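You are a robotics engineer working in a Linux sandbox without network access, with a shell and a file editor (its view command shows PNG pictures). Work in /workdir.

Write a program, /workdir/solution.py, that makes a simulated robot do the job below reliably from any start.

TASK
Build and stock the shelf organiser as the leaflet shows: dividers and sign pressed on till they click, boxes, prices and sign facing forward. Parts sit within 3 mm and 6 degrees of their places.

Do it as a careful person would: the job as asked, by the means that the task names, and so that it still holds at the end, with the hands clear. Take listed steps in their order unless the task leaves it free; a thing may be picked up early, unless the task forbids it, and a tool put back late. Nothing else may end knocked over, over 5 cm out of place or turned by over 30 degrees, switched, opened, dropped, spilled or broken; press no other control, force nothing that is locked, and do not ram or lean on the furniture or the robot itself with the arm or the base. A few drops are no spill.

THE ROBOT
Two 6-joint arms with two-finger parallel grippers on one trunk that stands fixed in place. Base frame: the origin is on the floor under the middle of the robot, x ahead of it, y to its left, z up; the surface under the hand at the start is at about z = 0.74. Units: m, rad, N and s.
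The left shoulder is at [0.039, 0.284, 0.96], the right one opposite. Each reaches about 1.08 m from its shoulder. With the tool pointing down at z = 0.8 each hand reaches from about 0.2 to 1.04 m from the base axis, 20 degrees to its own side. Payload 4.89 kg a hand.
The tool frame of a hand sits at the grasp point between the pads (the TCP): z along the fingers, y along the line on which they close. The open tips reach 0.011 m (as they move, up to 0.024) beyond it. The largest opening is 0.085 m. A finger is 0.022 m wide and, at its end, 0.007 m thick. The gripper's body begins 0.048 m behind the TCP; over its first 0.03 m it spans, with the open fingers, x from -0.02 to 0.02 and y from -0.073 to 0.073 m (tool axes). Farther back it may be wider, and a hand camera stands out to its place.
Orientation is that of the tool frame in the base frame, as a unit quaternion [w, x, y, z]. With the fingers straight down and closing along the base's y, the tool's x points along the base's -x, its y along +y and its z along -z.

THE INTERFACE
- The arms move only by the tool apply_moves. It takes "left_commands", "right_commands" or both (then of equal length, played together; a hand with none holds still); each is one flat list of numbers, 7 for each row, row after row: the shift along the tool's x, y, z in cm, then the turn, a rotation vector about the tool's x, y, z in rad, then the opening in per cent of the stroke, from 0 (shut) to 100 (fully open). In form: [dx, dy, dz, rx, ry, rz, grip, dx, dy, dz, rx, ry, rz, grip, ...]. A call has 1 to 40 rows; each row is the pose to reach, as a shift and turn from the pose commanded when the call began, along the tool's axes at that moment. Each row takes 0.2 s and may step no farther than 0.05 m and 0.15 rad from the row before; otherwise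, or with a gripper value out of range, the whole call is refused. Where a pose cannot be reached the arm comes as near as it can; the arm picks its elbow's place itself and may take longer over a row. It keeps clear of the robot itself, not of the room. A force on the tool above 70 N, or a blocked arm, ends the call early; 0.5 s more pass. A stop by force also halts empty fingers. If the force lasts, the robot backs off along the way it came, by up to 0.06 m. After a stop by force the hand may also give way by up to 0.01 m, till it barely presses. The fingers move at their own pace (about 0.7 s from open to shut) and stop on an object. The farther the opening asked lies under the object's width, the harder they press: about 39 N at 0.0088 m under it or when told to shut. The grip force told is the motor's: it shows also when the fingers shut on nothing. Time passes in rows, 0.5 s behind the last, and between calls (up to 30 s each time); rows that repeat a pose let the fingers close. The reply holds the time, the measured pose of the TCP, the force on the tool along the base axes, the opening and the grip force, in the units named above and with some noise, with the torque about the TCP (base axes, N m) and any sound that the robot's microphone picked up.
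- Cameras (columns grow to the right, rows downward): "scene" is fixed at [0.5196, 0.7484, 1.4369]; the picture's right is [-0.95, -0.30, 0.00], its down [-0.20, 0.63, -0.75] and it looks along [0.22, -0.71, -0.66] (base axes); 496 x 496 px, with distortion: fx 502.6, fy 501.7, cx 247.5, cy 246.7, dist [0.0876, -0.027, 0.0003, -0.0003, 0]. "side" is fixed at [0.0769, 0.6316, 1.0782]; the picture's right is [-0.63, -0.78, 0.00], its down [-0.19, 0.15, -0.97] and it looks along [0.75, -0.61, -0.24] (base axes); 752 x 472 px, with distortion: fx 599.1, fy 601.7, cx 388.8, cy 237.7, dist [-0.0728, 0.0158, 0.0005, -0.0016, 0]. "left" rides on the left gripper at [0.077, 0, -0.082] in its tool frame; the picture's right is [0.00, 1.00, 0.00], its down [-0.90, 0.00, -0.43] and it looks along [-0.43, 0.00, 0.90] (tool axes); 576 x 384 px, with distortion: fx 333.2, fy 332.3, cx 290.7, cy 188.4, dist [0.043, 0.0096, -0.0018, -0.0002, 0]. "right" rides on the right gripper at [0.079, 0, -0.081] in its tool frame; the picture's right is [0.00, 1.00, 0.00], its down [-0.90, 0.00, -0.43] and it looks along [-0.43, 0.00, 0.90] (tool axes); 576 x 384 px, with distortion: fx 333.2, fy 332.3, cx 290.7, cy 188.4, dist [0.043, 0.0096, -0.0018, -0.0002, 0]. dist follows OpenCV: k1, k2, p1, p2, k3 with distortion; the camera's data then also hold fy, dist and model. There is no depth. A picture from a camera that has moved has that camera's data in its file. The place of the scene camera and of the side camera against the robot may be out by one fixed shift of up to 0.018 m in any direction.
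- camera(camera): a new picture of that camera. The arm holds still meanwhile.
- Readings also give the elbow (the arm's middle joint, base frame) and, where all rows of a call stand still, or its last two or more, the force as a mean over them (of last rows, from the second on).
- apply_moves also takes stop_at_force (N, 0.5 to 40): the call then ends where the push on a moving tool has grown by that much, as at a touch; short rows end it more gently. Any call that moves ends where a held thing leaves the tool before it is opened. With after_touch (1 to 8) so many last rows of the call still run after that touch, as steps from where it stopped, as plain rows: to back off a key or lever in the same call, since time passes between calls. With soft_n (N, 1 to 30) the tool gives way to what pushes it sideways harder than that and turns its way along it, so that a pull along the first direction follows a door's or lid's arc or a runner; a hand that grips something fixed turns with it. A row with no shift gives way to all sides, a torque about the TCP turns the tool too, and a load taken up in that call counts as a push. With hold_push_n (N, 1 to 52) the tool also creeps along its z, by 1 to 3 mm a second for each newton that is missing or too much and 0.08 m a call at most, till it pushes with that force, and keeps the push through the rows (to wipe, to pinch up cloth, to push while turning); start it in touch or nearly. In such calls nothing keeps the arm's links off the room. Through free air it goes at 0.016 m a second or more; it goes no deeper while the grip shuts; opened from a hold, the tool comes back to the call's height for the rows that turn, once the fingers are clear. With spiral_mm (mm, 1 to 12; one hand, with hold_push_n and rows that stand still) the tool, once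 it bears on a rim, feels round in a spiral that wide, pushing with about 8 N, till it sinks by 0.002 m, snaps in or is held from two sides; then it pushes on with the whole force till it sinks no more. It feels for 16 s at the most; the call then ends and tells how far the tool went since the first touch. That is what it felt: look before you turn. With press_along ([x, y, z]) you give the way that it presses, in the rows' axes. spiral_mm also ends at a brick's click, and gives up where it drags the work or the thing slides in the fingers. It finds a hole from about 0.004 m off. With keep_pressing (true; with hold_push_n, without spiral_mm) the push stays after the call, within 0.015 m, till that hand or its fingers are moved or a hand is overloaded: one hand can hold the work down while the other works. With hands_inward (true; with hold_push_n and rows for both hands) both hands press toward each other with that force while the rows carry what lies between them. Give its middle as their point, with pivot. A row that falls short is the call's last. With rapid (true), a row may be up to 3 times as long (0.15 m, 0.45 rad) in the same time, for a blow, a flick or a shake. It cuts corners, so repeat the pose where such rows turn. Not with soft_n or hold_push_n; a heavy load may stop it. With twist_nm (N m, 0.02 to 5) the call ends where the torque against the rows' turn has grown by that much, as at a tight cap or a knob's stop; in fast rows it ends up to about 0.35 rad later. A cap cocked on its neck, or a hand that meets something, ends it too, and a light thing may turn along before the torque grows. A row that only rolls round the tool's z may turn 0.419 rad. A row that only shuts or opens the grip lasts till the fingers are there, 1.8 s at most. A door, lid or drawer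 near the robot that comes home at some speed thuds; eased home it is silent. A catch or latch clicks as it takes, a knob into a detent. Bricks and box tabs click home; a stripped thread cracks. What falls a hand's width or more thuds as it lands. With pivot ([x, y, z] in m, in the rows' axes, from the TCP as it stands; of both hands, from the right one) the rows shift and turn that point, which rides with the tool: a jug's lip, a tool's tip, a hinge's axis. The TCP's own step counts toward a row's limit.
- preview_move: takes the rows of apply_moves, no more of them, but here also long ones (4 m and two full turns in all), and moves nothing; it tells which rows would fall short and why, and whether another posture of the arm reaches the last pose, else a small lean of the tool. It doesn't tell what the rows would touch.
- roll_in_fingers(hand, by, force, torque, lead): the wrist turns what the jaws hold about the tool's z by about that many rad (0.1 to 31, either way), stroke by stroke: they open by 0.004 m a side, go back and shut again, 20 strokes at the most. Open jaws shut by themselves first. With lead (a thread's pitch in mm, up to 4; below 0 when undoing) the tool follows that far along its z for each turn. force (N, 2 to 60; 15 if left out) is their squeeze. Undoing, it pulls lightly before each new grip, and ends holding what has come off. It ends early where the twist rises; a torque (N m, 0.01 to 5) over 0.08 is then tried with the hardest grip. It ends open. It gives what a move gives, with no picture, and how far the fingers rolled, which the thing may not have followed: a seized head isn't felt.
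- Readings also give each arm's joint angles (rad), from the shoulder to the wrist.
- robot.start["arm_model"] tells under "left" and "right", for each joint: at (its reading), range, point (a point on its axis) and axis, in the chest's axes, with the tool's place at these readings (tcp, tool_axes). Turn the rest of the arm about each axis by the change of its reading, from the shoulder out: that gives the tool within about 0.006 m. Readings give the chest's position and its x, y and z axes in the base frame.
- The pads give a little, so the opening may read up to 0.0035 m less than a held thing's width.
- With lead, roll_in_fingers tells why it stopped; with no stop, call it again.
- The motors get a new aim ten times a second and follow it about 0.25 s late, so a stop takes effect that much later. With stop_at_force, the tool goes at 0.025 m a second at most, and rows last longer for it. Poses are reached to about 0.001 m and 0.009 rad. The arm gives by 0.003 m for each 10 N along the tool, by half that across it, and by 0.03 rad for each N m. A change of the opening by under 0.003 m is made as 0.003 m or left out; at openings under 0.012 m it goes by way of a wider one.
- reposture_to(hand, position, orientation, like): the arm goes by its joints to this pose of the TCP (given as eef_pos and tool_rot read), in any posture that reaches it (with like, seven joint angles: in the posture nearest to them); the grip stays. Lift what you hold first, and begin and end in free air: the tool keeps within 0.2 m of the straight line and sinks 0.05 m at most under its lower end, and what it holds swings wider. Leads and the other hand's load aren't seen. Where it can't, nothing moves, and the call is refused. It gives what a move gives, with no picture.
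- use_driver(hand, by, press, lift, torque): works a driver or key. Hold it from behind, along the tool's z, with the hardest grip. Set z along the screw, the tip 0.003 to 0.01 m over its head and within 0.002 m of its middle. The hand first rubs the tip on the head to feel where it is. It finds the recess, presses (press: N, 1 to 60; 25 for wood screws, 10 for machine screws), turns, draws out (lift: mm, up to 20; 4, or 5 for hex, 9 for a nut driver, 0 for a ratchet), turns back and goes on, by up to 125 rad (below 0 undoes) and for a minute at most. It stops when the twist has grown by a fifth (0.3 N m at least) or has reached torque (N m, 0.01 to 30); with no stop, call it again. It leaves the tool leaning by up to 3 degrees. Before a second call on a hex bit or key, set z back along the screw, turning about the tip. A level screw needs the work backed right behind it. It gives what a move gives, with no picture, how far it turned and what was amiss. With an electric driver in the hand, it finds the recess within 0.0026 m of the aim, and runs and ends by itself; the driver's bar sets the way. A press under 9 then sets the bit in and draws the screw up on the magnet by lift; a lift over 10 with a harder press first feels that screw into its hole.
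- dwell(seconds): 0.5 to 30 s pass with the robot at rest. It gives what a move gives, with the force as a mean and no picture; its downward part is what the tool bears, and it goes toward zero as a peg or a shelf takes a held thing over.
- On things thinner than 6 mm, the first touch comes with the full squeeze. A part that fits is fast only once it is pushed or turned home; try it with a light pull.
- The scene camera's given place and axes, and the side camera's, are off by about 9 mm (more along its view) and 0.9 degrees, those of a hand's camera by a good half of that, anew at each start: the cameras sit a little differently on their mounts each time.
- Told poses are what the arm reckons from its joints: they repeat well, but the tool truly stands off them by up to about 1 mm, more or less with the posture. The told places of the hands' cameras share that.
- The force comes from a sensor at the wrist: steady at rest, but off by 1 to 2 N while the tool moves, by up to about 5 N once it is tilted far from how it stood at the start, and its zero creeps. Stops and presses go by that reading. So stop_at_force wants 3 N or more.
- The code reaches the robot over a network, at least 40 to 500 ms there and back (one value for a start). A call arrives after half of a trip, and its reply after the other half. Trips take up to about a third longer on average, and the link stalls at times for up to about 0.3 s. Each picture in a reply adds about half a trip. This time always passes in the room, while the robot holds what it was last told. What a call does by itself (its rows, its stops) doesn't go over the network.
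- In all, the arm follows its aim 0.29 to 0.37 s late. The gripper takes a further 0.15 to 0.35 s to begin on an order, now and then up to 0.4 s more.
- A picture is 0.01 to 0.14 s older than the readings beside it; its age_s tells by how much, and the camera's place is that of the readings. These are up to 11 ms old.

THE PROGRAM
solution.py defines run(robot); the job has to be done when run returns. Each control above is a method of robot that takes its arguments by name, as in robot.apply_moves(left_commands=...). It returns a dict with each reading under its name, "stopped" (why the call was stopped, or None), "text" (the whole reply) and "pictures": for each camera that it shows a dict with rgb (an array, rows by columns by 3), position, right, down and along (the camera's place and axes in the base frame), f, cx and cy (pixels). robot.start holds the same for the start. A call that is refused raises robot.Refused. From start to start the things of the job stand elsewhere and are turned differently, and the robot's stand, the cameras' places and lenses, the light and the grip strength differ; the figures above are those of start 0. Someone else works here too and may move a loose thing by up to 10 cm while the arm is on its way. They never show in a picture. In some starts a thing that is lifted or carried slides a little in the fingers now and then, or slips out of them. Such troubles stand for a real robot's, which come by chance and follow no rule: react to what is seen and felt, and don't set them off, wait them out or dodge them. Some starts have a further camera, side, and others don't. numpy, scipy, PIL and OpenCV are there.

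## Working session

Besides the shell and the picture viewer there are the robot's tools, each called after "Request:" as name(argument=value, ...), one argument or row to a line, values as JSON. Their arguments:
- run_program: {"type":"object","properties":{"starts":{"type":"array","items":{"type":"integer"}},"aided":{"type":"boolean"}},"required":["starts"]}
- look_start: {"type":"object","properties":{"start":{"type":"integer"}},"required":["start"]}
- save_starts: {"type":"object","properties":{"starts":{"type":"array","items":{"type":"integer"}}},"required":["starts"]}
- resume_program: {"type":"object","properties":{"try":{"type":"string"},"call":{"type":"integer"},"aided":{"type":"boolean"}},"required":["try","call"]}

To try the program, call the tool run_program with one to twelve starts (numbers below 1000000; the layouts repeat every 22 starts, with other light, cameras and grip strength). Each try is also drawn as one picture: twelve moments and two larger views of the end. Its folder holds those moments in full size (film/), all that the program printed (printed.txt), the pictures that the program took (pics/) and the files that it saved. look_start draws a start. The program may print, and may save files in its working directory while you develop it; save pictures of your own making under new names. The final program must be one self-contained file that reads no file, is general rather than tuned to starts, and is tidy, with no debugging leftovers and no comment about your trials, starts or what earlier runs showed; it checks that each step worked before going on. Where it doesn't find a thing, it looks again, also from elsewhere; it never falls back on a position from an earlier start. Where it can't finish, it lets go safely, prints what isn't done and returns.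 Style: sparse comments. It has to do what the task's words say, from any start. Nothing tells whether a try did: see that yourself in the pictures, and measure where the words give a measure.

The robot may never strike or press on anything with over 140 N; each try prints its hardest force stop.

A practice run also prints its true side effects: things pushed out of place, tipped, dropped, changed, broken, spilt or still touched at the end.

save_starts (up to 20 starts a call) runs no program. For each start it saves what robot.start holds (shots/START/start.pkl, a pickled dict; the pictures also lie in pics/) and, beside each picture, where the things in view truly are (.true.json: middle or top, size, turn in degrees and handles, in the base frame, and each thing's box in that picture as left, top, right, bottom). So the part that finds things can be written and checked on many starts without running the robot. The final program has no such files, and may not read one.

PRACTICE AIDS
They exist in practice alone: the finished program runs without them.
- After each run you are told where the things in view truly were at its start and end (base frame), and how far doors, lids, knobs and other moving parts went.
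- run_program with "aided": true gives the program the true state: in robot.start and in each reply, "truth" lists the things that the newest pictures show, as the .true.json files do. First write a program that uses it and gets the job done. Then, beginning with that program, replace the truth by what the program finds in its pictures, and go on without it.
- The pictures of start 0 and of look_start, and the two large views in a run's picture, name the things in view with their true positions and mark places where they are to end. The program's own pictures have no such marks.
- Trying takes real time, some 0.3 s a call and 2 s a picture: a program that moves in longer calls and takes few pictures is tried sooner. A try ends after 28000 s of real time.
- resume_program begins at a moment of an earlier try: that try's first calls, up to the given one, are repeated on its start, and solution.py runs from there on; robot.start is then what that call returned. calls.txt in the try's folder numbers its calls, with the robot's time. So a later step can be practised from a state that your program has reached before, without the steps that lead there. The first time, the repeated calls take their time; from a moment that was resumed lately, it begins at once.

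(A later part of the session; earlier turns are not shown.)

```bash
cd /workdir && cat src/a_core.py src/b_shapes.py
```

```text
"""Builds and stocks the shelf organiser with two arms and their hand cameras."""
import copy
import itertools
from collections import namedtuple
from contextlib import suppress
from functools import cached_property

import cv2
import numpy as np
from scipy.spatial.transform import Rotation

MM = 0.001
TABLE = 0.74
X, Y, Z = np.eye(3)
rad = np.radians
norm = np.linalg.norm


class Trouble(Exception):
    """A step did not work."""


class Blocked(Trouble):
    """There is no free way; nothing has moved."""


# ---------------------------------------------------------------- poses

def frame(rotation=np.eye(3), position=(0, 0, 0)):
    pose = np.eye(4)
    pose[:3, :3], pose[:3, 3] = rotation, position
    return pose


def turn(vector):
    return Rotation.from_rotvec(vector).as_matrix()


def spin(axis, degrees):
    return frame(turn(axis * rad(degrees)))


def shift(*vector):
    return frame(position=np.ravel(vector))


def inv(pose):
    return frame(pose[:3, :3].T, -pose[:3, :3].T @ pose[:3, 3])


def apply(pose, points):
    return np.asarray(points) @ pose[:3, :3].T + pose[:3, 3]


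def rotvec(rotation):
    return Rotation.from_matrix(rotation).as_rotvec()


def on_table(x, y, yaw):
    return frame(turn(Z * yaw), (x, y, TABLE))


def apart(a, b):
    return norm(a[:3, 3] - b[:3, 3]), norm(rotvec(a[:3, :3].T @ b[:3, :3]))


def line(a, b, step, turn_step=0.1):
    distance, angle = apart(a, b)
    count = max(1, int(np.ceil(max(distance / step, angle / turn_step))))
    vector = rotvec(a[:3, :3].T @ b[:3, :3])
    return [frame(a[:3, :3] @ turn(vector * f), a[:3, 3] + f * (b[:3, 3] - a[:3, 3]))
            for f in np.arange(1, count + 1) / count]


DOWN = frame(np.diag([-1.0, 1.0, -1.0]))


# ---------------------------------------------------------------- arm

SHOULDER = np.array([0.06, 0.42, 0.96])
UPPER_ARM, FOREARM, SIDESTEP, WRIST, HAND = 0.425, 0.392, 0.134, 0.1, 0.242
MIRROR = np.diag([1.0, -1.0, 1.0, 1.0])
STROKE = 0.085


def mirrored(side, poses):
    return poses if side == "left" else MIRROR @ poses @ MIRROR


def dot(a, b):
    return (a * b).sum(-1)


def inverse_kinematics(side, poses):
    """Heading, shoulder, elbow, wrist pitch, wrist lean and roll for each pose; and the stretch."""
    poses = mirrored(side, np.asarray(poses))
    tool = poses[..., :3, 2]
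    centre = poses[..., :3, 3] - HAND * tool - SHOULDER
    radius = np.maximum(np.hypot(centre[..., 0], centre[..., 1]), 0.14)
    heading = np.arctan2(centre[..., 1], centre[..., 0]) + np.arcsin(SIDESTEP / radius)
    ahead = np.stack([np.cos(heading), np.sin(heading), 0 * heading], -1)
    lean = np.arcsin(np.clip(dot(tool, np.cross(Z, ahead)), -1, 1))
    pitch = np.arctan2(-dot(tool, ahead), -tool[..., 2])
    link = np.cos(pitch)[..., None] * ahead - np.sin(pitch)[..., None] * Z
    out, up = dot(centre - WRIST * link, ahead), centre[..., 2] - WRIST * link[..., 2]
    stretch = np.hypot(out, up)
    elbow = np.arccos(np.clip((stretch ** 2 - UPPER_ARM ** 2 - FOREARM ** 2)
                              / (2 * UPPER_ARM * FOREARM), -1, 1))
    shoulder = np.arctan2(out, up) - np.arctan2(FOREARM * np.sin(elbow),
                                                UPPER_ARM + FOREARM * np.cos(elbow))
    roll = np.arctan2(dot(np.cross(link, poses[..., :3, 0]), tool), -dot(link, poses[..., :3, 0]))
    return np.stack([heading, shoulder, elbow, pitch, lean, roll], -1), stretch


def forward_kinematics(side, joints):
    """Tool poses, and the elbow's and the wrist's centres."""
    heading, shoulder, elbow, pitch, lean, roll = np.moveaxis(joints[..., None], -2, 0)
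    ahead = np.cos(heading) * X + np.sin(heading) * Y
    across = np.cross(Z, ahead)
    knee = SHOULDER + UPPER_ARM * (np.sin(shoulder) * ahead + np.cos(shoulder) * Z)
    wrist = knee + FOREARM * (np.sin(shoulder + elbow) * ahead + np.cos(shoulder + elbow) * Z)
    link = np.cos(pitch) * ahead - np.sin(pitch) * Z
    tool = -np.cos(lean) * (np.sin(pitch) * ahead + np.cos(pitch) * Z) + np.sin(lean) * across
    first = -np.cos(roll) * link + np.sin(roll) * np.cross(tool, link)
    bend = wrist - SIDESTEP * across
    poses = np.zeros(joints.shape[:-1] + (4, 4))
    poses[..., :3, :] = np.stack([first, np.cross(tool, first), tool,
                                  bend + WRIST * link + HAND * tool], -1)
    poses[..., 3, 3] = 1
    centres = np.stack([knee, wrist, bend, bend + WRIST * link], -2)
    return mirrored(side, poses), centres * (1, 1 if side == "left" else -1, 1)


def reachable(joints, stretch, limit=0.812):
    return ((stretch < limit) & (stretch > 0.25) & (abs(joints[..., 5]) < 2.95)
            & (abs(joints[..., 4]) < 1.15) & (joints[..., 3] < 1.15) & (joints[..., 3] > -1.5))


def fingertip(gap):
    """How far the fingertips reach beyond the TCP."""
    return 0.0245 - 0.0135 * (max(gap, 0.0) / STROKE) ** 2.5


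class Arm:
    def __init__(self, robot, side):
        self.robot, self.side = robot, side
        self.opening = STROKE
        self.held = self.hold = self.grasp = self.source = None
        self.mount, self.tint = np.eye(4), None
        self.heard, self.hindered = "", False
        self.read(robot.start)

    def read(self, reply):
        w, x, y, z = reply[self.side + "_tool_rot"]
        self.pose = frame(Rotation.from_quat([x, y, z, w]).as_matrix(), reply[self.side + "_eef_pos"])
        self.gap = reply[self.side + "_finger_gap"]
        self.heard += reply.get("heard") or ""
        self.hindered |= "meet the other arm" in reply["text"]

    def feel(self, stopped=None):
        """Keeps track of the held part."""
        if self.held:
            self.held.pose = self.pose @ self.hold
            if "left the tool" in (stopped or "") or self.gap < self.grasp.width - 3 * MM:
                part, self.held = self.held, None
                part.forget()
                raise Trouble(f"the {part} slipped out of the fingers")

    @property
    def joints(self):
        return inverse_kinematics(self.side, self.pose)[0]

    @property
    def downward(self):
        return (-self.pose[2, :3]).tolist()

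    def play(self, poses, rest=0, **options):
        """Runs through the poses; tells why the arm stopped early, if it did."""
        poses = list(poses) + [poses[-1]] * rest
        while poses:
            rows, origin = [], inv(self.pose)
            poses[:1] = line(self.pose, poses[0], 0.048, 0.145)
            while poses and len(rows) < 40:
                step = origin @ poses.pop(0)
                vector = rotvec(step[:3, :3])
                rows.append([*(100 * step[:3, 3]), *vector, 100 * self.opening / STROKE])
                if norm(vector) > 2.6:
                    break
            commands = {self.side + "_commands": np.round(rows, 5).ravel().tolist()}
            reply = self.robot.apply_moves(**commands, **options)
            self.read(reply)
            self.feel(reply["stopped"])
            if reply["stopped"]:
                return reply["stopped"]
        return None

    def slide(self, goal, step=0.02, rest=0, **options):
        return self.play(line(self.pose, goal, step), rest, **options)

    def grip(self, opening):
        self.opening = float(np.clip(opening, 0, STROKE))
        self.play([self.pose], rest=1)

    def settle(self, goal):
        """Takes out what is left between the measured pose and the goal."""
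        for _ in range(3):
            distance, angle = apart(self.pose, goal)
            if distance < 0.3 * MM and angle < 0.003:
                break
            self.slide(goal, step=0.01, rest=1)

    def press(self, force, rows=6, **options):
        """Pushes straight down with the force."""
        return self.play([self.pose] * rows, hold_push_n=force, press_along=self.downward, **options)

    def follow(self, waypoints, rest=2):
        """Moves through joint waypoints, slowing down at each; the last stretch starts from a fresh reading."""
        stretches = []
        for start, end in zip(waypoints, waypoints[1:]):
            poses = forward_kinematics(self.side, np.linspace(start, end, 80))[0]
            turns = Rotation.from_matrix(poses[:-1, :3, :3].transpose(0, 2, 1) @ poses[1:, :3, :3])
            pace = np.maximum(norm(np.diff(poses[:, :3, 3], axis=0), axis=1) / 0.042, turns.magnitude() / 0.135)
            elapsed = np.r_[0, np.cumsum(pace + 1e-9)]
            weights = np.r_[0.4, np.ones(int(np.ceil(elapsed[-1]))), 0.3]
            shares = np.interp(np.cumsum(weights) / weights.sum() * elapsed[-1], elapsed, np.linspace(0, 1, 80))
            stretches.append(list(forward_kinematics(self.side, start + shares[:, None] * (end - start))[0]))
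        return len(stretches) > 1 and self.play(sum(stretches[:-1], [])) or self.play(stretches[-1], rest)


CAMERA = frame(np.array([[0, 1, 0], [-0.9026, 0, -0.4305], [-0.4305, 0, 0.9026]]).T, (0.078, 0, -0.0815))
CAMERA[:3, :3] = Rotation.from_matrix(CAMERA[:3, :3]).as_matrix()


def looking_at(target, azimuth, elevation, distance, roll=0):
    """The tool pose whose camera looks at the target; angles in degrees."""
    camera = spin(Z, azimuth) @ spin(Y, elevation - 90) @ frame(np.array([Y, X, -Z]).T) @ spin(Z, roll)
    return shift(target) @ camera @ shift(0, 0, -distance) @ inv(CAMERA)


# ---------------------------------------------------------------- shapes

TAN, WOOD, ORANGE, PINK, RED, TEAL, WHITE, DARK, PLAIN = (1 << k for k in range(9))
LANES = {PINK: -85, TEAL: 0, ORANGE: 85}
GREY = PLAIN | DARK
COLOUR_NAMES = {PINK: "pink", TEAL: "teal", ORANGE: "orange"}
CORNERS = np.array(list(itertools.product((-1, 1), repeat=3)))
UPRIGHT, OVERTURNED = np.eye(4), spin(X, 180)
ON_FACE = [spin(X, 90), spin(X, -90)]
ON_SIDE = [spin(Y, 90), spin(Y, -90)]


class Solid(namedtuple("Solid", "centre axes half")):
    """A set of oriented blocks."""

    @staticmethod
    def of(blocks):
        limits = np.sort(np.reshape(blocks, (-1, 3, 2)) * MM)
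        return Solid(limits.mean(2), np.tile(np.eye(3), (len(limits), 1, 1)), np.diff(limits)[..., 0] / 2)

    @staticmethod
    def join(solids):
        return Solid(*(np.concatenate(field) for field in zip(Solid.of([]), *solids)))

    def at(self, pose):
        return Solid(apply(pose, self.centre), pose[:3, :3] @ self.axes, self.half)

    def grown(self, margin):
        return Solid(self.centre, self.axes, self.half + margin)

    def only(self, chosen):
        return Solid(*(field[chosen] for field in self))

    def corners(self):
        return self.centre[:, None] + (CORNERS * self.half[:, None]) @ self.axes.transpose(0, 2, 1)

    def local(self, points):
        return (points - self.centre[:, None]) @ self.axes

    def distance(self, points):
        """From each block to each point."""
        return norm(np.maximum(abs(self.local(points)) - self.half[:, None], 0), axis=2)

    def hides(self, points, eye):
        middle = points.mean(0)
        sight = np.linspace(middle, eye, 12)
        slack = norm(points - middle, axis=1).max() + norm(eye - middle) / 20
        near = self.only(self.distance(sight).min(1) < slack)
        start, half = near.local(points), near.half[:, None]
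        way = near.local(eye[None]) - start + 1e-12
        a, b = (-half - start) / way, (half - start) / way
        enter, leave = np.minimum(a, b).max(2), np.maximum(a, b).min(2)
        return ((enter < leave) & (leave > 0) & (leave < 1)).any(0)


NOTHING = Solid.of([])


def both(x0, x1, *rest):
    return [(x0, x1, *rest), (-x1, -x0, *rest)]


def edge_samples(solid, spacing):
    """Points on the blocks' edges, each with its edge's direction and the corner that it is on."""
    samples = []
    for centre, _, half in zip(*solid):
        for axis in np.flatnonzero(half):
            way, count = np.eye(3)[axis], max(2, round(2 * half[axis] / spacing))
            for corner in np.unique(np.where(half > 0, CORNERS, 1) * (1 - way), axis=0):
                samples += [(centre + (corner + f * way) * half, way, corner)
                            for f in (2 * np.arange(count) + 1) / count - 1]
    return np.reshape(samples, (-1, 3, 3))


def lattice(centre, half, spacing):
    counts = np.maximum(np.round(2 * half / spacing), 1)
    return centre + half * np.array(list(itertools.product(*((2 * np.arange(n) + 1) / n - 1 for n in counts))))


class Shape:
    """Blocks (x0, x1, y0, y1, z0, z1) in mm, z up from the foot and the front toward -y.

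    Marks are (rectangle, colour) that tell the front; colour None is any but the part's own.
    Lines and studs are further rectangles that show. Bevelled edges show only as a silhouette.
    A half turn about one of the axes leaves the shape as it is, but for its marks and slots.
    """

    def __init__(self, name, blocks, rests=(UPRIGHT,), marks=(), lines=(), studs=(), bevelled=False, axes=(Z,)):
        self.name, self.rests = name, rests
        self.solid = Solid.of(blocks)
        self.vertices = self.solid.corners().reshape(-1, 3)
        low, high = self.vertices.min(0), self.vertices.max(0)
        self.centre, self.size = (low + high) / 2, high - low
        self.radius = norm(self.size) / 2
        self.hull = Solid.of(np.c_[low, high] / MM)
        self.flips = [UPRIGHT] + [shift(self.centre) @ spin(axis, 180) @ shift(-self.centre) for axis in axes]
        self.alike = self.flips[:1] if marks else self.flips
        spacing = max(2 * MM, self.radius / 30)
        edges = edge_samples(self.solid, spacing)
        filled = sum((self.solid.distance(edges[:, 0] + 0.3 * MM * corner) == 0).any(0) * 1 for corner in CORNERS)
        edges = np.r_[edges[filled == 2], edge_samples(Solid.of(list(studs)), spacing)]
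        edges[:, 2] *= bevelled
        drawn = edge_samples(Solid.of(list(lines)), spacing) * [[1], [1], [0]]
        self.edges, self.ways, self.rims = np.r_[edges, drawn].transpose(1, 0, 2)
        self.skin = np.concatenate([lattice(centre + sign * half * axis, half * (1 - axis), 2.5 * spacing)
                                    for centre, _, half in zip(*self.solid)
                                    for axis in np.eye(3) for sign in (-1, 1)])
        patches = Solid.of([patch for patch, _ in marks])
        self.marks = [(lattice(centre, half, 3 * MM), np.sign(centre - self.centre) * (half == 0), colour)
                      for centre, half, (_, colour) in zip(patches.centre, patches.half, marks)]

    def resting(self, rest, x, y, yaw, floor=TABLE):
        """The pose that has the part's middle over x, y."""
        middle, lowest = apply(rest, self.centre), min(0, apply(rest, self.vertices)[:, 2].min())
        return shift(x, y, floor) @ frame(turn(Z * yaw)) @ shift(-middle[0], -middle[1], -lowest) @ rest


DIVIDER_X = (-127.5, -42.5, 42.5, 127.5)
DECK = 12
STRIPS = [((x - 24.2, x + 24.2, -88.4, -81.0, DECK, DECK), colour) for colour, x in LANES.items()]
STUDS = ([(x - 2.3, x + 2.3, y - 5.7, y + 5.7, 20, 20) for x in DIVIDER_X for y in (-50, 14)]
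         + both(64.3, 75.7, 69.7, 74.3, 20, 20))
POCKETS = [(x, y) for x in (-52, 52) for y in (-45, 0, 45)]
SLOTS = [shift(x * MM, y * MM, 4 * MM) for x, y in POCKETS]
PRICE = (-22, 22, -7, -7, 7, 29)

BASE = Shape("base", [(-145, 145, -90, 90, 1.7, DECK - 1.2)], marks=STRIPS, lines=[s for s, _ in STRIPS],
             studs=STUDS, bevelled=True)
DIVIDER = Shape("divider", [(-50, 50, -10, 10, 0, 13), (-50, 50, -2, 2, 0, 46), *both(49, 52.8, -10, 10, 0, 48),
                            *both(59.2, 63, -10, 10, 0, 48), *both(50, 62, -5, 5, 0, 48)],
                [UPRIGHT, ON_FACE[0], OVERTURNED])
BACK_STOP = Shape("back stop", [(-36.6, 36.6, -2.2, 2.2, 0.6, 84.4)], ON_FACE[:1], bevelled=True, axes=(Z, X, Y))
FRONT_STOP = Shape("front stop", [(-36.6, 36.6, -2.2, 2.2, 0.6, 63.4)], ON_FACE[:1], bevelled=True, axes=(Z, X, Y))
CLIP = Shape("price clip", [(-26, 26, -7, 7, 26, 36), (-26, 26, -7, -3, 0, 36), (-26, 26, 3, 7, 0, 36)],
             [UPRIGHT, *ON_FACE, OVERTURNED, *ON_SIDE], marks=[(PRICE, None)], axes=(Z, X, Y))
BOX = Shape("box", [(-27, 27, -22, 22, 0, 120)], [UPRIGHT, *ON_FACE, *ON_SIDE, OVERTURNED],
            marks=[((-16, 16, 22, 22, 11, 25), None)], axes=(Z, X, Y))
SIGN = Shape("sign", [(-100, 100, -14, 14, 0, 16), *both(78.5, 92, -2.7, 2.7, 0, 127), (-100, 100, -2, 2, 126, 180)],
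             [UPRIGHT, spin(X, 93.7), spin(X, -93.7)], marks=[((-95, 95, -2, -2, 130, 176), RED)])
RACK = Shape("rack", [(-98.5, 98.5, -62, 62, 0, 20)],
             lines=[(x - 38, x + 38, y - 2.9, y + 2.9, 20, 20) for x, y in POCKETS])
LEAFLET = Shape("leaflet", [(-215, 215, 0, 3, 3, 305)], [spin(X, -30.5)])
FOOTPRINTS = {SIGN: Shape("foot", [(-100, 100, -14, 14, 0, 16)]), LEAFLET: Shape("foot", [(-215, 215, 0, 60, 0, 6)])}
STOPS, CLICKING, MOVABLE = (BACK_STOP, FRONT_STOP), (DIVIDER, SIGN), (DIVIDER, CLIP, BOX, SIGN)


class Step:
    """One step of the leaflet: a part's place on the base, and the point above from which it goes there."""

    def __init__(self, shape, colour, place, rise, yaw=0):
        self.shape, self.colour = shape, colour
        self.place, self.rise = shift(np.array(place) * MM) @ spin(Z, yaw), np.array(rise) * MM


STEPS = ([Step(DIVIDER, WHITE, (x, -18, DECK), (0, 0, 18), 90) for x in DIVIDER_X]
         + [Step(BACK_STOP, GREY, (x, 38, DECK), (0, 0, 58)) for x in LANES.values()]
         + [Step(FRONT_STOP, GREY, (x, -74, DECK), (0, 0, 58)) for x in LANES.values()]
         + [Step(CLIP, colour, (x, -74, 50), (0, 0, 36)) for colour, x in LANES.items()]
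         + [Step(BOX, colour, (x, 9.2, DECK), (0, -10, 58)) for colour, x in LANES.items()]
         + [Step(BOX, colour, (x, -40.3, DECK), (0, -10, 86)) for colour, x in LANES.items()]
         + [Step(SIGN, DARK | RED, (0, 72, DECK), (0, 8, 18))])
TOLERANCE = 2.7 * MM


class Part:
    """A thing on the table. One that sits on the base or in the rack has that as its carrier, and a place on it."""

    def __init__(self, shape, colour, pose=None):
        self.shape, self.colour, self.pose = shape, colour, pose
        self.carrier = self.place = self.taken_at = None
        self.trail = []
        self.unsure = self.elusive = False
        self.turnings, self.slack, self.margin = 0, 1.8 * MM, 2 * MM

    def forget(self):
        """Marks the part as missing. Its trail is where it has been missed since a hand last moved it."""
        if self.pose is not None:
            self.trail.append(self.pose)
            self.pose = self.carrier = None

    def __str__(self):
        return f"{COLOUR_NAMES.get(self.colour, '')} {self.shape.name}".strip()

    def at(self, pose):
        return Part(self.shape, self.colour, pose)

    def sits_at(self, pose, slack):
        offset = inv(pose) @ self.pose
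        high = (6 if self.shape in STOPS else 2.8) * MM
        return norm(offset[:2, 3]) < slack and abs(offset[2, 3]) < high and apart(pose, self.pose)[1] < rad(4)

    @property
    def middle(self):
        return apply(self.pose, self.shape.centre)

    @property
    def solid(self):
        return self.shape.solid.at(self.pose)


def solid_of(parts):
    return Solid.join(part.solid for part in parts)


def fingers(gap):
    inner, tip = gap / 2 / MM, fingertip(gap) / MM
    blocks = [(-11, 11, inner, inner + 7, tip - 38, tip), (-13.5, 13.5, inner + 1, inner + 14, tip - 40, tip - 7),
              (-19, 19, inner, inner + 34, tip - 60, tip - 38), (-19, 19, 0, max(64, inner + 34), -100, tip - 60)]
    return Solid.of(blocks + [(x0, x1, -y1, -y0, z0, z1) for x0, x1, y0, y1, z0, z1 in blocks])


PAD_EDGES = [(11, 11, 49, 49, -24, 6), (11, 11, 43.95, 43.95, -24, 6), (-11, -11, 42.55, 42.55, -8, 7),
             (-8, 8, 42.55, 42.55, 10.9, 10.9), (11, 11, 44.5, 49, -26.5, -26.5), (11, 11, 43.5, 48.5, 7.3, 7.3)]
OPEN_PADS = Shape("pads", [(0,) * 6], lines=PAD_EDGES + [(x0, x1, -y1, -y0, *z) for x0, x1, y0, y1, *z in PAD_EDGES])
HAND_BODY = Solid.of([(-38, 38, -38, 38, -215, -100), (-57, -30, -20, 20, -128, -90), (30, 112, -25, 25, -130, -78)])
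```

```bash
cd /workdir && cat src/f_job.py
```

```text
# ---------------------------------------------------------------- handling parts

class Handler(Scene):
    def station_of(self, part):
        """Where the part is, and how far it has to rise to come free."""
        heights = np.array([15, 26, 40, 60, 90]) * MM
        free = gaps(part.solid, np.array([shift(0, 0, height) for height in heights]), self.others(part), 3 * MM)
        return Station(part.pose, heights[np.round(free, 3).argmax()] * Z, margin=part.margin)

    def confirm(self, part, view):
        """Fits a resting part to the picture, or forgets it if it is not there."""
        others = self.others(part)
        if part.shape in STOPS and abs(part.pose[2, 2]) > 0.99:
            reaches = [np.r_[1.5 * MM, mm * MM, 0, rad([3, 0, 1.5])] for mm in (2, 6)]
            score, seen = best_fit(part, [view], others, reaches, part.pose)
        else:
            score, seen = best_fit(part, [view], others, [sliding(3, 3), sliding(9, 7)])
            score *= part.shape in STOPS or min(1, hue(seen, [view], others) / 0.12)
        note("seen", seen, view, part.pose, None, part, score)
        if score < 0.45:
            for missing in filter(None, (part.carrier, part)):
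                missing.forget()
            raise Trouble(f"the {part} is not where it was")
        self.put(part, seen.pose)

    def close_on(self, arm, part, grasp):
        backed = grasp.pose @ shift(0, 0, -grasp.back)
        self.travel(arm, part.pose @ backed)
        arm.grip(grasp.opening)
        self.confirm(part, self.snap(arm))
        tool = part.pose @ grasp.pose
        arm.slide(tool @ shift(0, 0, 0.015 - grasp.back), rest=1)
        part.elusive = True
        struck = arm.slide(tool, rest=1, stop_at_force=6)
        if not struck:
            arm.grip(grasp.width - (4 if part.shape is BOX else 14.5) * MM)
            note("grip", arm.gap, grasp.width)
        if struck or abs(arm.gap - grasp.width) > 2.5 * MM:
            self.release(arm, grasp)
            part.forget()
            raise Trouble(f"the fingers {'struck' if struck else 'missed'} the {part}")
        part.elusive = False

    def take(self, arm, part, grasp):
        self.close_on(arm, part, grasp)
        arm.held, arm.hold, arm.grasp, arm.source = part, inv(grasp.pose), grasp, self.station_of(part)
        part.carrier, part.trail, part.taken_at, part.margin = None, [], part.pose[:3, 3], 2 * MM
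        arm.slide(shift(arm.source.rise) @ arm.pose, step=0.008)

    def release(self, arm, grasp):
        arm.held = None
        arm.grip(grasp.opening)
        arm.slide(arm.pose @ shift(0, 0, -grasp.back), rest=1)

    def side_view(self, arm, tools):
        """The other hand's picture of the held part, from about the line on which the fingers close."""
        part, hands = arm.held, body(arm.side, arm.pose, arm.gap)
        points = apply(part.pose, part.shape.hull.grown(MM).corners()[0])
        others = Solid.join([self.others(part), hands])
        target = (part.middle + np.r_[part.middle[:2], TABLE]) / 2

        def merit(eye):
            sight = eye - part.middle
            square = (sight @ arm.pose[:3, 1] / norm(sight)) ** 2
            return (1 - others.hides(points, eye).mean()) ** 2 * (0.1 + square) / max(norm(sight), 4 * part.shape.radius)

        reserved = Solid.join([body(arm.side, tool, arm.grasp.opening).grown(0.02) for tool in tools])
        return self.look(target, merit, busy=arm, reserved=reserved)

    def inspect_hold(self, arm, views):
        """Finds how the part sits in the fingers; it may have slid or swung about the pads."""
        part = arm.held
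        others = Solid.join([self.others(part), hand(arm.gap).at(arm.pose)])
        pads = arm.pose @ shift(0, 0, fingertip(arm.gap) - 0.01)
        reaches = [np.r_[mm * MM, 2 * MM, mm * MM, rad([0.5, degrees, 0.5])] for mm, degrees in ((2, 1), (6, 6), (15, 20))]
        score, seen = best_fit(part.at(arm.pose @ arm.hold), views, others, reaches, pads)
        note("hold", seen, views, arm.pose @ arm.hold, arm.pose, part, score)
        if score > 0.35:
            part.pose = seen.pose
        arm.hold = inv(arm.pose) @ part.pose
        return score

    def set_down(self, arm, station):
        part = arm.held
        self.travel(arm, shift(station.rise) @ station.pose @ inv(arm.hold))
        self.inspect_hold(arm, [self.snap(arm)])
        tool = station.pose @ inv(arm.hold)
        arm.slide(shift(station.rise) @ tool)
        arm.slide(shift(0, 0, -8 * MM) @ tool, step=0.003, rest=1, stop_at_force=4)
        note("down", (arm.pose - tool)[:3, 3] / MM)
        self.release(arm, arm.grasp)
        part.pose = station.pose
        view = self.snap(arm)
        self.confirm(part, view)
        if part.unsure:
            self.face(part, [view])

    def align(self, arm, carrier, place):
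        """Measures the held part against its carrier with both cameras."""
        goal = carrier.pose @ place
        tool = goal @ inv(arm.hold)
        views = [self.snap(arm), self.side_view(arm, [arm.pose, tool, tool @ shift(0, 0, -arm.grasp.back)])]
        arm.play([arm.pose])
        views = self.anchored(carrier, views, goal[:3, 3], arm)
        if not views:
            carrier.forget()
            raise Trouble(f"the {carrier} is not where it was")
        if self.inspect_hold(arm, views) < 0.4:
            raise Trouble(f"the {arm.held} cannot be made out in the fingers")

    def lower(self, arm, tool, rise):
        """Lowers the held part from above its place till it touches; tells how much is missing."""
        above, close = shift(0, 0, rise[2]) @ tool, shift(0, 0, 5 * MM) @ tool
        arm.hindered = touched = False
        arm.slide(above, step=0.004, rest=1)
        arm.settle(above)
        if arm.held.shape in (BOX, CLIP):
            touched = arm.slide(close, step=0.004, rest=1, stop_at_force=6)
            if not touched:
                arm.settle(close)
        if not touched:
            arm.slide(shift(0, 0, tool[2, 3] - arm.pose[2, 3] - 3 * MM) @ arm.pose, step=0.004, rest=1, stop_at_force=6)
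        note("lower", arm.hindered, (arm.pose - tool)[:3, 3] / MM)
        return arm.pose[2, 3] - tool[2, 3]

    def click(self, arm):
        """Presses the held part ever harder; tells whether it clicked."""
        for force in (25, 40, 52):
            if "snap" not in arm.heard:
                arm.press(force)
                note("press", force, arm.heard)
        arm.slide(shift(0, 0, 0.7 * MM) @ arm.pose)
        return "snap" in arm.heard

    def enter(self, part, step):
        part.carrier, part.place, part.pose = self.base, step.place, self.base.pose @ step.place

    def insert(self, arm, station, carrier):
        """Puts the held part into its seat on the base or in the rack, and lets go."""
        part, place = arm.held, inv(carrier.pose) @ station.pose
        self.travel(arm, shift(station.rise) @ station.pose @ inv(arm.hold))
        for attempt in range(3):
            self.align(arm, carrier, place)
            tool = carrier.pose @ place @ inv(arm.hold)
            arm.heard = ""
            missing = self.lower(arm, tool, station.rise)
            if arm.hindered:
                self.park(self.partner(arm))
                missing = self.lower(arm, tool, station.rise)
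            if missing > 4.5 * MM and attempt and part.shape is not BOX:
                arm.press(8, spiral_mm=3)
                missing = arm.pose[2, 3] - tool[2, 3]
                note("spiral", (arm.pose - tool)[:3, 3] / MM)
            self.loosened |= "pop" in arm.heard
            if missing < 6 * MM and self.click(arm) if part.shape in CLICKING else missing < 4.5 * MM:
                break
            arm.slide(shift(0, 0, tool[2, 3] + station.rise[2] - arm.pose[2, 3]) @ arm.pose, step=0.006, rest=1)
        else:
            raise Trouble(f"the {part} does not go home")
        part.carrier, part.place, part.pose = carrier, place, carrier.pose @ place
        self.release(arm, arm.grasp)

    def mount(self, arm, station, step):
        part = arm.held
        self.insert(arm, station, self.base)
        self.enter(part, step)
        if part.shape not in CLICKING:
            views = [self.snap(arm), self.snap(self.partner(arm))]
            self.check(part, self.anchored(self.base, views, part.middle, arm), station.drop)

    def check(self, part, views, drop=0.0):
        """Measures a mounted part against its place; one that is off counts as loose again."""
        others, least = self.others(part), PLAUSIBLE if part.shape is BACK_STOP else 0.4

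        def merit(eye):
            return (1 - others.hides(apply(part.pose, part.shape.edges[::7]), eye).mean()) ** 2 / norm(eye - part.middle)

        for again in range(4):
            seen = part.at(shift(0, 0, drop / 2) @ part.pose)
            fit(seen, views, others, np.r_[4 * MM, 4 * MM, 4 * MM + drop / 2, 0, 0, rad(3)])
            score = support(seen, views, others)
            note("done", seen, views, part.pose, None, part, score)
            good = seen.sits_at(part.pose, TOLERANCE if part.shape in STOPS else part.slack)
            if score > least + 0.1 and len(views) > (1 if good else 2) or again == 3:
                break
            views = views + self.anchored(self.base, [self.look(part.middle, merit, views)], part.middle)
        if score < least:
            part.forget()
        elif not good:
            part.carrier, part.pose, part.slack = None, seen.pose, min(part.slack + 0.3 * MM, TOLERANCE)
        if part.carrier is None:
            print(f"the {part} is not in its place; trying again")

    def touches(self, part):
        """The ways to lay the shut fingers on top of the part, near its middle."""
        skin, fixed = apply(part.pose, part.shape.skin), self.obstacles(part)
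        spot = frame(self.base.pose[:3, :3], skin[np.argmax(skin[:, 2] - 2 * norm((skin - part.middle)[:, :2], axis=1))])
        leans = [(0, 0), *itertools.product((20, 40), range(0, 360, 45))]
        tools = [spot @ spin(spin(Z, heading)[:3, 0], lean) @ spin(Z, yaw) @ DOWN @ shift(0, 0, -fingertip(0) - lean * MM / 5)
                 for lean, heading in leans for yaw in range(0, 360, 45)]
        grasps = [Grasp(inv(part.pose) @ tool, 0, 0, 0.04, 5 * (1 + tool[2, 2]), False) for tool in tools]
        return [grasp for grasp in grasps if self.easiest(part, [grasp], fixed)]

    def free_ways(self, part):
        """The level shifts that the part has room for, those toward free space and easy reach first."""
        others, options = self.others(part), []
        for length, heading in itertools.product((0.02, 0.04, 0.07, 0.1, 0.15), range(0, 360, 18)):
            vector = length * (self.base.pose @ spin(Z, heading))[:3, 0]
            path = np.array([shift(f * vector + 3 * MM * Z) for f in np.linspace(0, 1, 9)])
            free = gaps(part.solid, path, others, 0.04)
            if free.min() > min(free[0], 0) - 2 * MM and self.inset(part.middle + vector) > min(self.inset(part.middle), 0.04):
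                remote = max(norm((abs(part.middle + vector) - SHOULDER)[:2]), 0.85)
                options.append((free[-1] - 0.1 * (length + vector[0]) - remote + self.chance.uniform(0, 0.008), vector))
        return [vector for _, vector in sorted(options, key=lambda option: -option[0])]

    def drag(self, part, vectors):
        """Draws the part along the first of the vectors that a hand can follow; tells whether there was one."""
        touches, fixed = self.touches(part), self.obstacles(part)
        for vector in vectors if touches else ():
            if choice := self.easiest(part, touches, fixed, vector):
                arm, tool = choice[0], part.pose @ choice[1].pose
                self.travel(arm, tool @ shift(0, 0, -0.04))
                arm.grip(0)
                arm.slide(shift(0, 0, 0.012) @ tool)
                part.forget()
                if arm.slide(shift(0, 0, -0.008) @ tool, step=0.003, rest=1, stop_at_force=3):
                    arm.slide(shift(vector) @ arm.pose, step=0.004, hold_push_n=5, press_along=arm.downward, stop_at_force=20)
                    part.trail = [shift(*(arm.pose - tool)[:2, 3], 0) @ part.trail[-1]]
                note("drag", vector / MM, (arm.pose - tool)[:3, 3] / MM)
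                arm.slide(arm.pose @ shift(0, 0, -0.04))
                return True
        return False

    def easiest(self, part, grasps, fixed, vector=0 * Z, margin=4 * MM):
        """The arm and the grasp that can best take the part and slide it along the vector, if any."""
        stations = [Station(shift(f * vector) @ part.pose, 0 * Z) for f in (0, 0.5, 1)]
        found = [(cost + grasp.cost, side, grasp) for side in SIDES if grasps
                 for grasp, cost in zip(grasps, station_costs(side, grasps, stations).max(1)) if np.isfinite(cost)]
        return next(((self.arms[side], grasp) for _, side, grasp in sorted(found, key=lambda entry: entry[0])
                     if all(leeway(side, grasp, station, fixed) > margin for station in stations)), None)


# ---------------------------------------------------------------- the job

# Steps before which the parts that are not clicked on are inspected.
ROUNDS = STEPS[10::3]


def goals(step, base):
    return [Station(base @ step.place @ alike, base[:3, :3] @ step.rise) for alike in step.shape.alike]


class Job(Handler):
    def loose(self, *shapes):
        return [part for part in self.all(*shapes) if part.carrier is not self.base and part.pose is not None]

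    def stock(self, *shapes):
        return [part for part in self.riders(self.base) if part.shape in shapes]

    def pending(self):
        return [step for step in STEPS if not any(part.place is step.place for part in self.riders(self.base))]

    def difficulty(self, shifts):
        """The strain of each step for each shift of the base."""
        rows, built = [], [self.base.solid]
        for step in STEPS:
            pose, steepest = self.base.pose @ step.place, np.cos(rad(50 if step.shape is SIGN else 35))
            grasps = [grasp for grasp in GRASPS[step.shape] if grasp.fitting and -grasp.pose[2, 2] > steepest and gaps(
                hand(grasp.opening), approach(pose @ grasp.pose, grasp), Solid.join(built)).min() > 2 * MM]
            stations = [goal for vector in shifts for goal in goals(step, shift(vector + 0.012 * X) @ self.base.pose)[:2]]
            parts = [part for part in self.loose(step.shape) if part.colour == step.colour]
            costs = []
            for side in SIDES:
                cost = station_costs(side, grasps, stations) + np.array([[grasp.cost] for grasp in grasps])
                if step.shape in STOPS:
                    cost[[not all(self.can_take(side, grasp, part) for part in parts) for grasp in grasps]] = np.inf
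                elif step.shape is DIVIDER and not any(part.middle[1] * (1 if side == "left" else -1) > 0 for part in parts):
                    cost += 2
                costs.append(cost.reshape(len(grasps), len(shifts), -1).min((0, 2)))
            rows.append(np.min(costs, 0))
            built.append(step.shape.solid.at(pose))
        return np.array(rows)

    def can_take(self, side, grasp, part):
        station = self.station_of(part)
        return (np.isfinite(station_costs(side, [grasp], [station])[0, 0])
                and leeway(side, grasp, station, self.obstacles(part, *self.loose(*MOVABLE))) > 2 * MM)

    def pull_grasps(self, vector):
        """The grasps of the studs that lie in line with the base's middle and ahead of it."""
        way, grasps = self.base.pose[:3, :3].T @ vector / norm(vector), []
        for grasp in GRASPS[BASE]:
            stud = apply(grasp.pose, fingertip(grasp.width) * Z)
            lever = abs(np.cross(stud, way)[2])
            if lever < 0.025 and stud @ way > 0:
                grasps.append(grasp._replace(cost=grasp.cost + 40 * lever))
        return grasps

    def bring_base(self):
        """Slides the base nearer if some of the places lie beyond easy reach; tells whether it did."""
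        shifts = np.array([(0, 0, 0)] + [(x, y, 0) for x in np.arange(-0.2, 0.001, 0.02)
                                         for y in np.arange(-0.2, 0.201, 0.02) if np.hypot(x, y) > 0.015])
        strains = np.minimum(self.difficulty(shifts), 30)
        costs = strains.sum(0) / 4 + 2 * np.maximum(strains.max(0), 2.2) + 10 * norm(shifts, axis=1)
        note("difficulty", strains[:, 0])
        if strains[:, 0].max() < 3.2:
            return False
        movable, options = self.loose(*MOVABLE), []
        fixed = self.others(self.base, *movable)
        for vector, cost in zip(shifts[1:], costs[1:]):
            path = np.array([shift(f * vector) @ self.base.pose for f in np.linspace(0.15, 1, 7)])
            if (cost < costs[0] - 1 and self.inset(apply(path[-1], BASE.vertices)) > -0.01
                    and gaps(BASE.solid, path, fixed).min() > 8 * MM):
                blockers = [part for part in movable if gaps(BASE.solid, path, part.solid).min() < 8 * MM]
                options.append((cost + 1.2 * len(blockers), vector, path, blockers))
        for _, vector, path, blockers in sorted(options, key=lambda option: option[0]):
            if choice := self.easiest(self.base, self.pull_grasps(vector), self.obstacles(self.base, *blockers), vector):
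                note("pull", vector * 1000, [str(part) for part in blockers], choice[0].side)
                reserved = Solid.join([BASE.solid.at(pose) for pose in path])
                if all(self.clear_away(part, reserved) for part in blockers):
                    self.pull(*choice, vector)
                    return True
        return False

    def pull(self, arm, grasp, vector):
        self.close_on(arm, self.base, grasp)
        start = arm.pose
        arm.slide(shift(vector) @ arm.pose, step=0.008, rest=1)
        note("pulled", (arm.pose - start)[:3, 3] / MM)
        self.put(self.base, shift(*(arm.pose - start)[:2, 3], 0) @ self.base.pose)
        self.base.trail = []
        self.base.forget()
        self.release(arm, grasp)

    def route_for(self, part, ends, final, ignored=()):
        spots = free_spots(part, self.table, self.others(part)) if final and part.carrier is None else []
        return ends and plan(part.shape, self.station_of(part), spots, ends, self.obstacles(part, *ignored), final, self.shunned)

    def make_room(self, part, ends, final, depth):
        """Clears away a part that keeps the hand from this one; tells whether it did."""
        movable = self.loose(*MOVABLE) + self.stock(BOX) * (part.shape is CLIP)
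        if part.shape in STOPS and part.carrier is None:
            movable += self.loose(*STOPS)
        movable = [other for other in movable if other is not part]
        for ignored in [[other] for other in movable if norm(other.middle - part.middle) < 0.3] + [movable]:
            legs = self.route_for(part, ends, final, ignored) or []
            stations = [self.station_of(part)] + [leg.station for leg in legs]
            uses = [(leg.side, leg.grasp, station) for k, leg in enumerate(legs) for station in stations[k:k + 2]]
            reserved = Solid.join([body(side, station.pose @ grasp.pose, grasp.opening) for side, grasp, station in uses])
            if any(self.clear_away(other, reserved, depth - 1) for other in ignored
                   if any(leeway(*use, other.solid) < 2 * MM for use in uses)):
                return True
        return False

    def clear_away(self, part, reserved, depth=2):
        """Puts a part elsewhere, out of the reserved space; tells whether that could be done."""
        for _ in range(4):
            spots = free_spots(part, self.table, Solid.join([self.others(part), reserved]))
            legs = self.route_for(part, spots, False)
            if legs:
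                self.carry(part, legs[0])
                return True
            if not (depth and self.make_room(part, spots, False, depth)):
                break
        return False

    def fetch_far(self):
        """Brings round the parts that the built organiser would bar the hands from."""
        built = Solid.join([step.shape.solid.at(self.base.pose @ step.place) for step in STEPS[:-1]])
        fixed = Solid.join([built, self.obstacles(*self.loose(*MOVABLE))])
        for part in self.loose(BOX, CLIP, SIGN):
            spots = free_spots(part, self.table, self.others(part), 8)
            if spots and not plan(part.shape, self.station_of(part), [], spots, fixed, False):
                self.clear_away(part, Solid.join([self.base.solid.grown(0.02), part.solid.grown(0.05)]))

    def carry(self, part, leg, step=None):
        """Takes the part to the leg's station, which is its place if the step is given."""
        arm = self.arms[leg.side]
        note("leg", part, [leg])
        self.shunned.append((leg.side, leg.grasp))
        self.take(arm, part, leg.grasp)
        self.mount(arm, leg.station, step) if step else self.set_down(arm, leg.station)
        self.shunned.pop()

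    def ends_for(self, part, step):
        """The stations at which the part may be let go for the step."""
        ends, here = goals(step, self.base.pose), self.station_of(part)
        if norm(part.middle - part.at(ends[0].pose).middle) < 0.012:
            return [end._replace(rise=here.rise) for end in ends]
        if part.shape in STOPS:
            ends += [Station(shift(0, 0, drop) @ end.pose, end.rise - drop * Z, drop) for end in ends for drop in (0.02, 0.035)]
        return ends

    def lane_of(self, part):
        """The lane that the part is in or over, if any."""
        x, y, _ = apply(inv(self.base.pose), part.middle) / MM
        return next((colour for colour, middle in LANES.items() if abs(x - middle) <= 42.5 and -80 < y < 45), None)

    def open_lane(self, part):
        """Puts a stop that shuts the part into its lane back into the rack; tells whether it did."""
        rack, = self.all(RACK)
        mounted = [other for other in self.stock(*STOPS, CLIP) if self.lane_of(other) == self.lane_of(part)]
        shapes = STOPS[:1] if any(other.shape is CLIP for other in mounted) else STOPS[::-1]
        for stop in (other for shape in shapes for other in mounted if other.shape is shape):
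            seats = [rack.pose @ slot @ spin(Z, yaw) for slot in SLOTS for yaw in (0, 180)]
            free = gaps(stop.shape.solid, np.array(seats), self.others(rack)) > 5 * MM
            if legs := self.route_for(stop, [Station(seat, 0.03 * Z) for seat in itertools.compress(seats, free)], False):
                arm = self.arms[legs[0].side]
                note("leg", stop, legs)
                self.take(arm, stop, legs[0].grasp)
                self.insert(arm, legs[0].station, rack)
                part.forget()
                return True
        return False

    def dislodge(self, part):
        """Frees a part that no grasp suits, by drawing it along or by making way for that; tells whether it tried."""
        vectors, fixed = self.free_ways(part), self.obstacles(part)
        helpful = (vector for vector in vectors
                   if self.easiest(part.at(shift(vector) @ part.pose), GRASPS[part.shape], fixed, margin=2 * MM))
        around = Solid.of([(-200, 200) * 3]).at(shift(part.middle))
        neighbours = [other for other in self.loose(*MOVABLE) if 0 < norm(other.middle - part.middle) < 0.19]
        return (self.drag(part, helpful) or self.open_lane(part)
                or any(self.clear_away(other, around, 0) for other in neighbours) or self.drag(part, vectors))

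    def bars(self, part, place):
        """Tells whether a loose part keeps another from its place."""
        return (gaps(part.solid, np.array([UPRIGHT, shift(0, 0, -0.04)]), place.solid).min() < MM
                or place.shape in STOPS and self.lane_of(part) == self.lane_of(place))

    def advance(self, step):
        """Brings a part one leg nearer to the step's place."""
        place = Part(step.shape, step.colour, self.base.pose @ step.place)
        parts = sorted((part for part in self.loose(step.shape) if part.colour == step.colour),
                       key=lambda part: (part.carrier is not None, norm(part.middle - place.middle)))
        for part in self.loose(*MOVABLE, *STOPS):
            if part.elusive and part.shape in STOPS and part.carrier is None:
                part.elusive = False
                if abs(part.pose[2, 1]) > 0.9 and self.drag(part, self.free_ways(part)):
                    return
            if part is not parts[0] and self.bars(part, place) and (self.clear_away(part, NOTHING) or self.dislodge(part)):
                return
        if self.bars(parts[0], place) or step.shape in STOPS and parts[0].carrier is None:
            parts = parts[:1]
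        for part in parts:
            if part.unsure and part.turnings < 3:
                part.turnings += 1
                if self.clear_away(part, part.solid.grown(0.03)):
                    return
            legs = self.route_for(part, self.ends_for(part, step), True)
            if legs:
                return self.carry(part, legs[0], step if len(legs) == 1 else None)
            if part.shape not in CLICKING and any(part.sits_at(end.pose, TOLERANCE) for end in goals(step, self.base.pose)):
                part.slack = TOLERANCE
                return self.enter(part, step)
        if not (any(self.make_room(part, self.ends_for(part, step), True, 2) for part in parts) or self.dislodge(parts[0])):
            parts[0].margin = max(parts[0].margin - 1.5 * MM, -3 * MM)
            parts[0].forget()
            raise Trouble(f"no {parts[0]} can be brought to its place")

    def press_dividers(self):
        """Presses the dividers home again after one of them has been heard to come off."""
        grasps = [grasp for grasp in GRASPS[DIVIDER] if grasp.fitting]
        for part in self.stock(DIVIDER):
            if choice := self.easiest(part, grasps, self.obstacles(part)):
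                arm, grasp = choice
                self.close_on(arm, part, grasp)
                arm.heard = ""
                self.click(arm)
                self.release(arm, grasp)
        self.loosened = False

    def exposed(self):
        """The mounted parts that are not clicked on; boxes and price clips cover the stops."""
        return (self.stock(BOX) or self.stock(BACK_STOP)) + (self.stock(CLIP) or self.stock(FRONT_STOP))

    def inspect(self):
        """Checks the mounted parts once more, from all round."""
        views = []
        for _ in range(4):
            views += filter(None, [self.look(self.base.middle + 0.06 * Z, lambda eye: eye[2] > TABLE + 0.3, views)])
        views = self.anchored(self.base, views, self.base.middle)
        for part in self.exposed():
            self.check(part, views)
            if part.carrier:
                part.slack = TOLERANCE

    def recover(self):
        """Empties the hands and finds what has gone missing."""
        for arm in self.arms.values():
            if part := arm.held:
                self.set_down(arm, arm.source)
                part.forget()
        for _ in self.parts:
            for part in [part for part in self.parts if part.pose is None and part.carrier is None][:1]:
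                self.find(part)

    def proceed(self):
        """Does the next thing; tells whether the job is done."""
        self.recover()
        steps = self.pending()
        if not self.prepared:
            if not self.bring_base():
                self.fetch_far()
                self.prepared = True
        elif self.loosened:
            self.press_dividers()
        elif not steps or steps[0] in ROUNDS and any(part.slack < TOLERANCE for part in self.exposed()):
            self.inspect()
            return not steps and not self.pending()
        else:
            self.advance(steps[0])
        return False

    def work(self):
        fewest, patience = np.inf, 0
        while True:
            if len(self.pending()) < fewest:
                fewest, patience, self.shunned = len(self.pending()), 30, []
            if patience <= 0:
                raise Trouble("there is no more headway")
            patience -= 1
            try:
                if self.proceed():
                    return
            except (Trouble, self.robot.Refused) as trouble:
                print(f"{trouble}; trying again")
                patience -= 1

    def withdraw(self):
        """Lets go of what is still held, on whatever lies beneath, and takes the hands away."""
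        for arm in self.arms.values():
            with suppress(Trouble, self.robot.Refused):
                if arm.held:
                    arm.slide(shift(0, 0, TABLE - arm.pose[2, 3]) @ arm.pose, step=0.004, stop_at_force=4)
                    self.release(arm, arm.grasp)
                self.lift_clear(arm)
        with suppress(Trouble, self.robot.Refused):
            self.travel(self.arms["left"], PARKED)


def run(robot):
    job = Job(robot)
    try:
        job.survey()
        job.work()
        print("The organiser is built and stocked.")
    except (Trouble, robot.Refused) as trouble:
        print(f"Stopped: {trouble}.")
        print("Not in place:", ", ".join(str(Part(step.shape, step.colour)) for step in job.pending()) or "nothing known")
    finally:
        job.withdraw()
```

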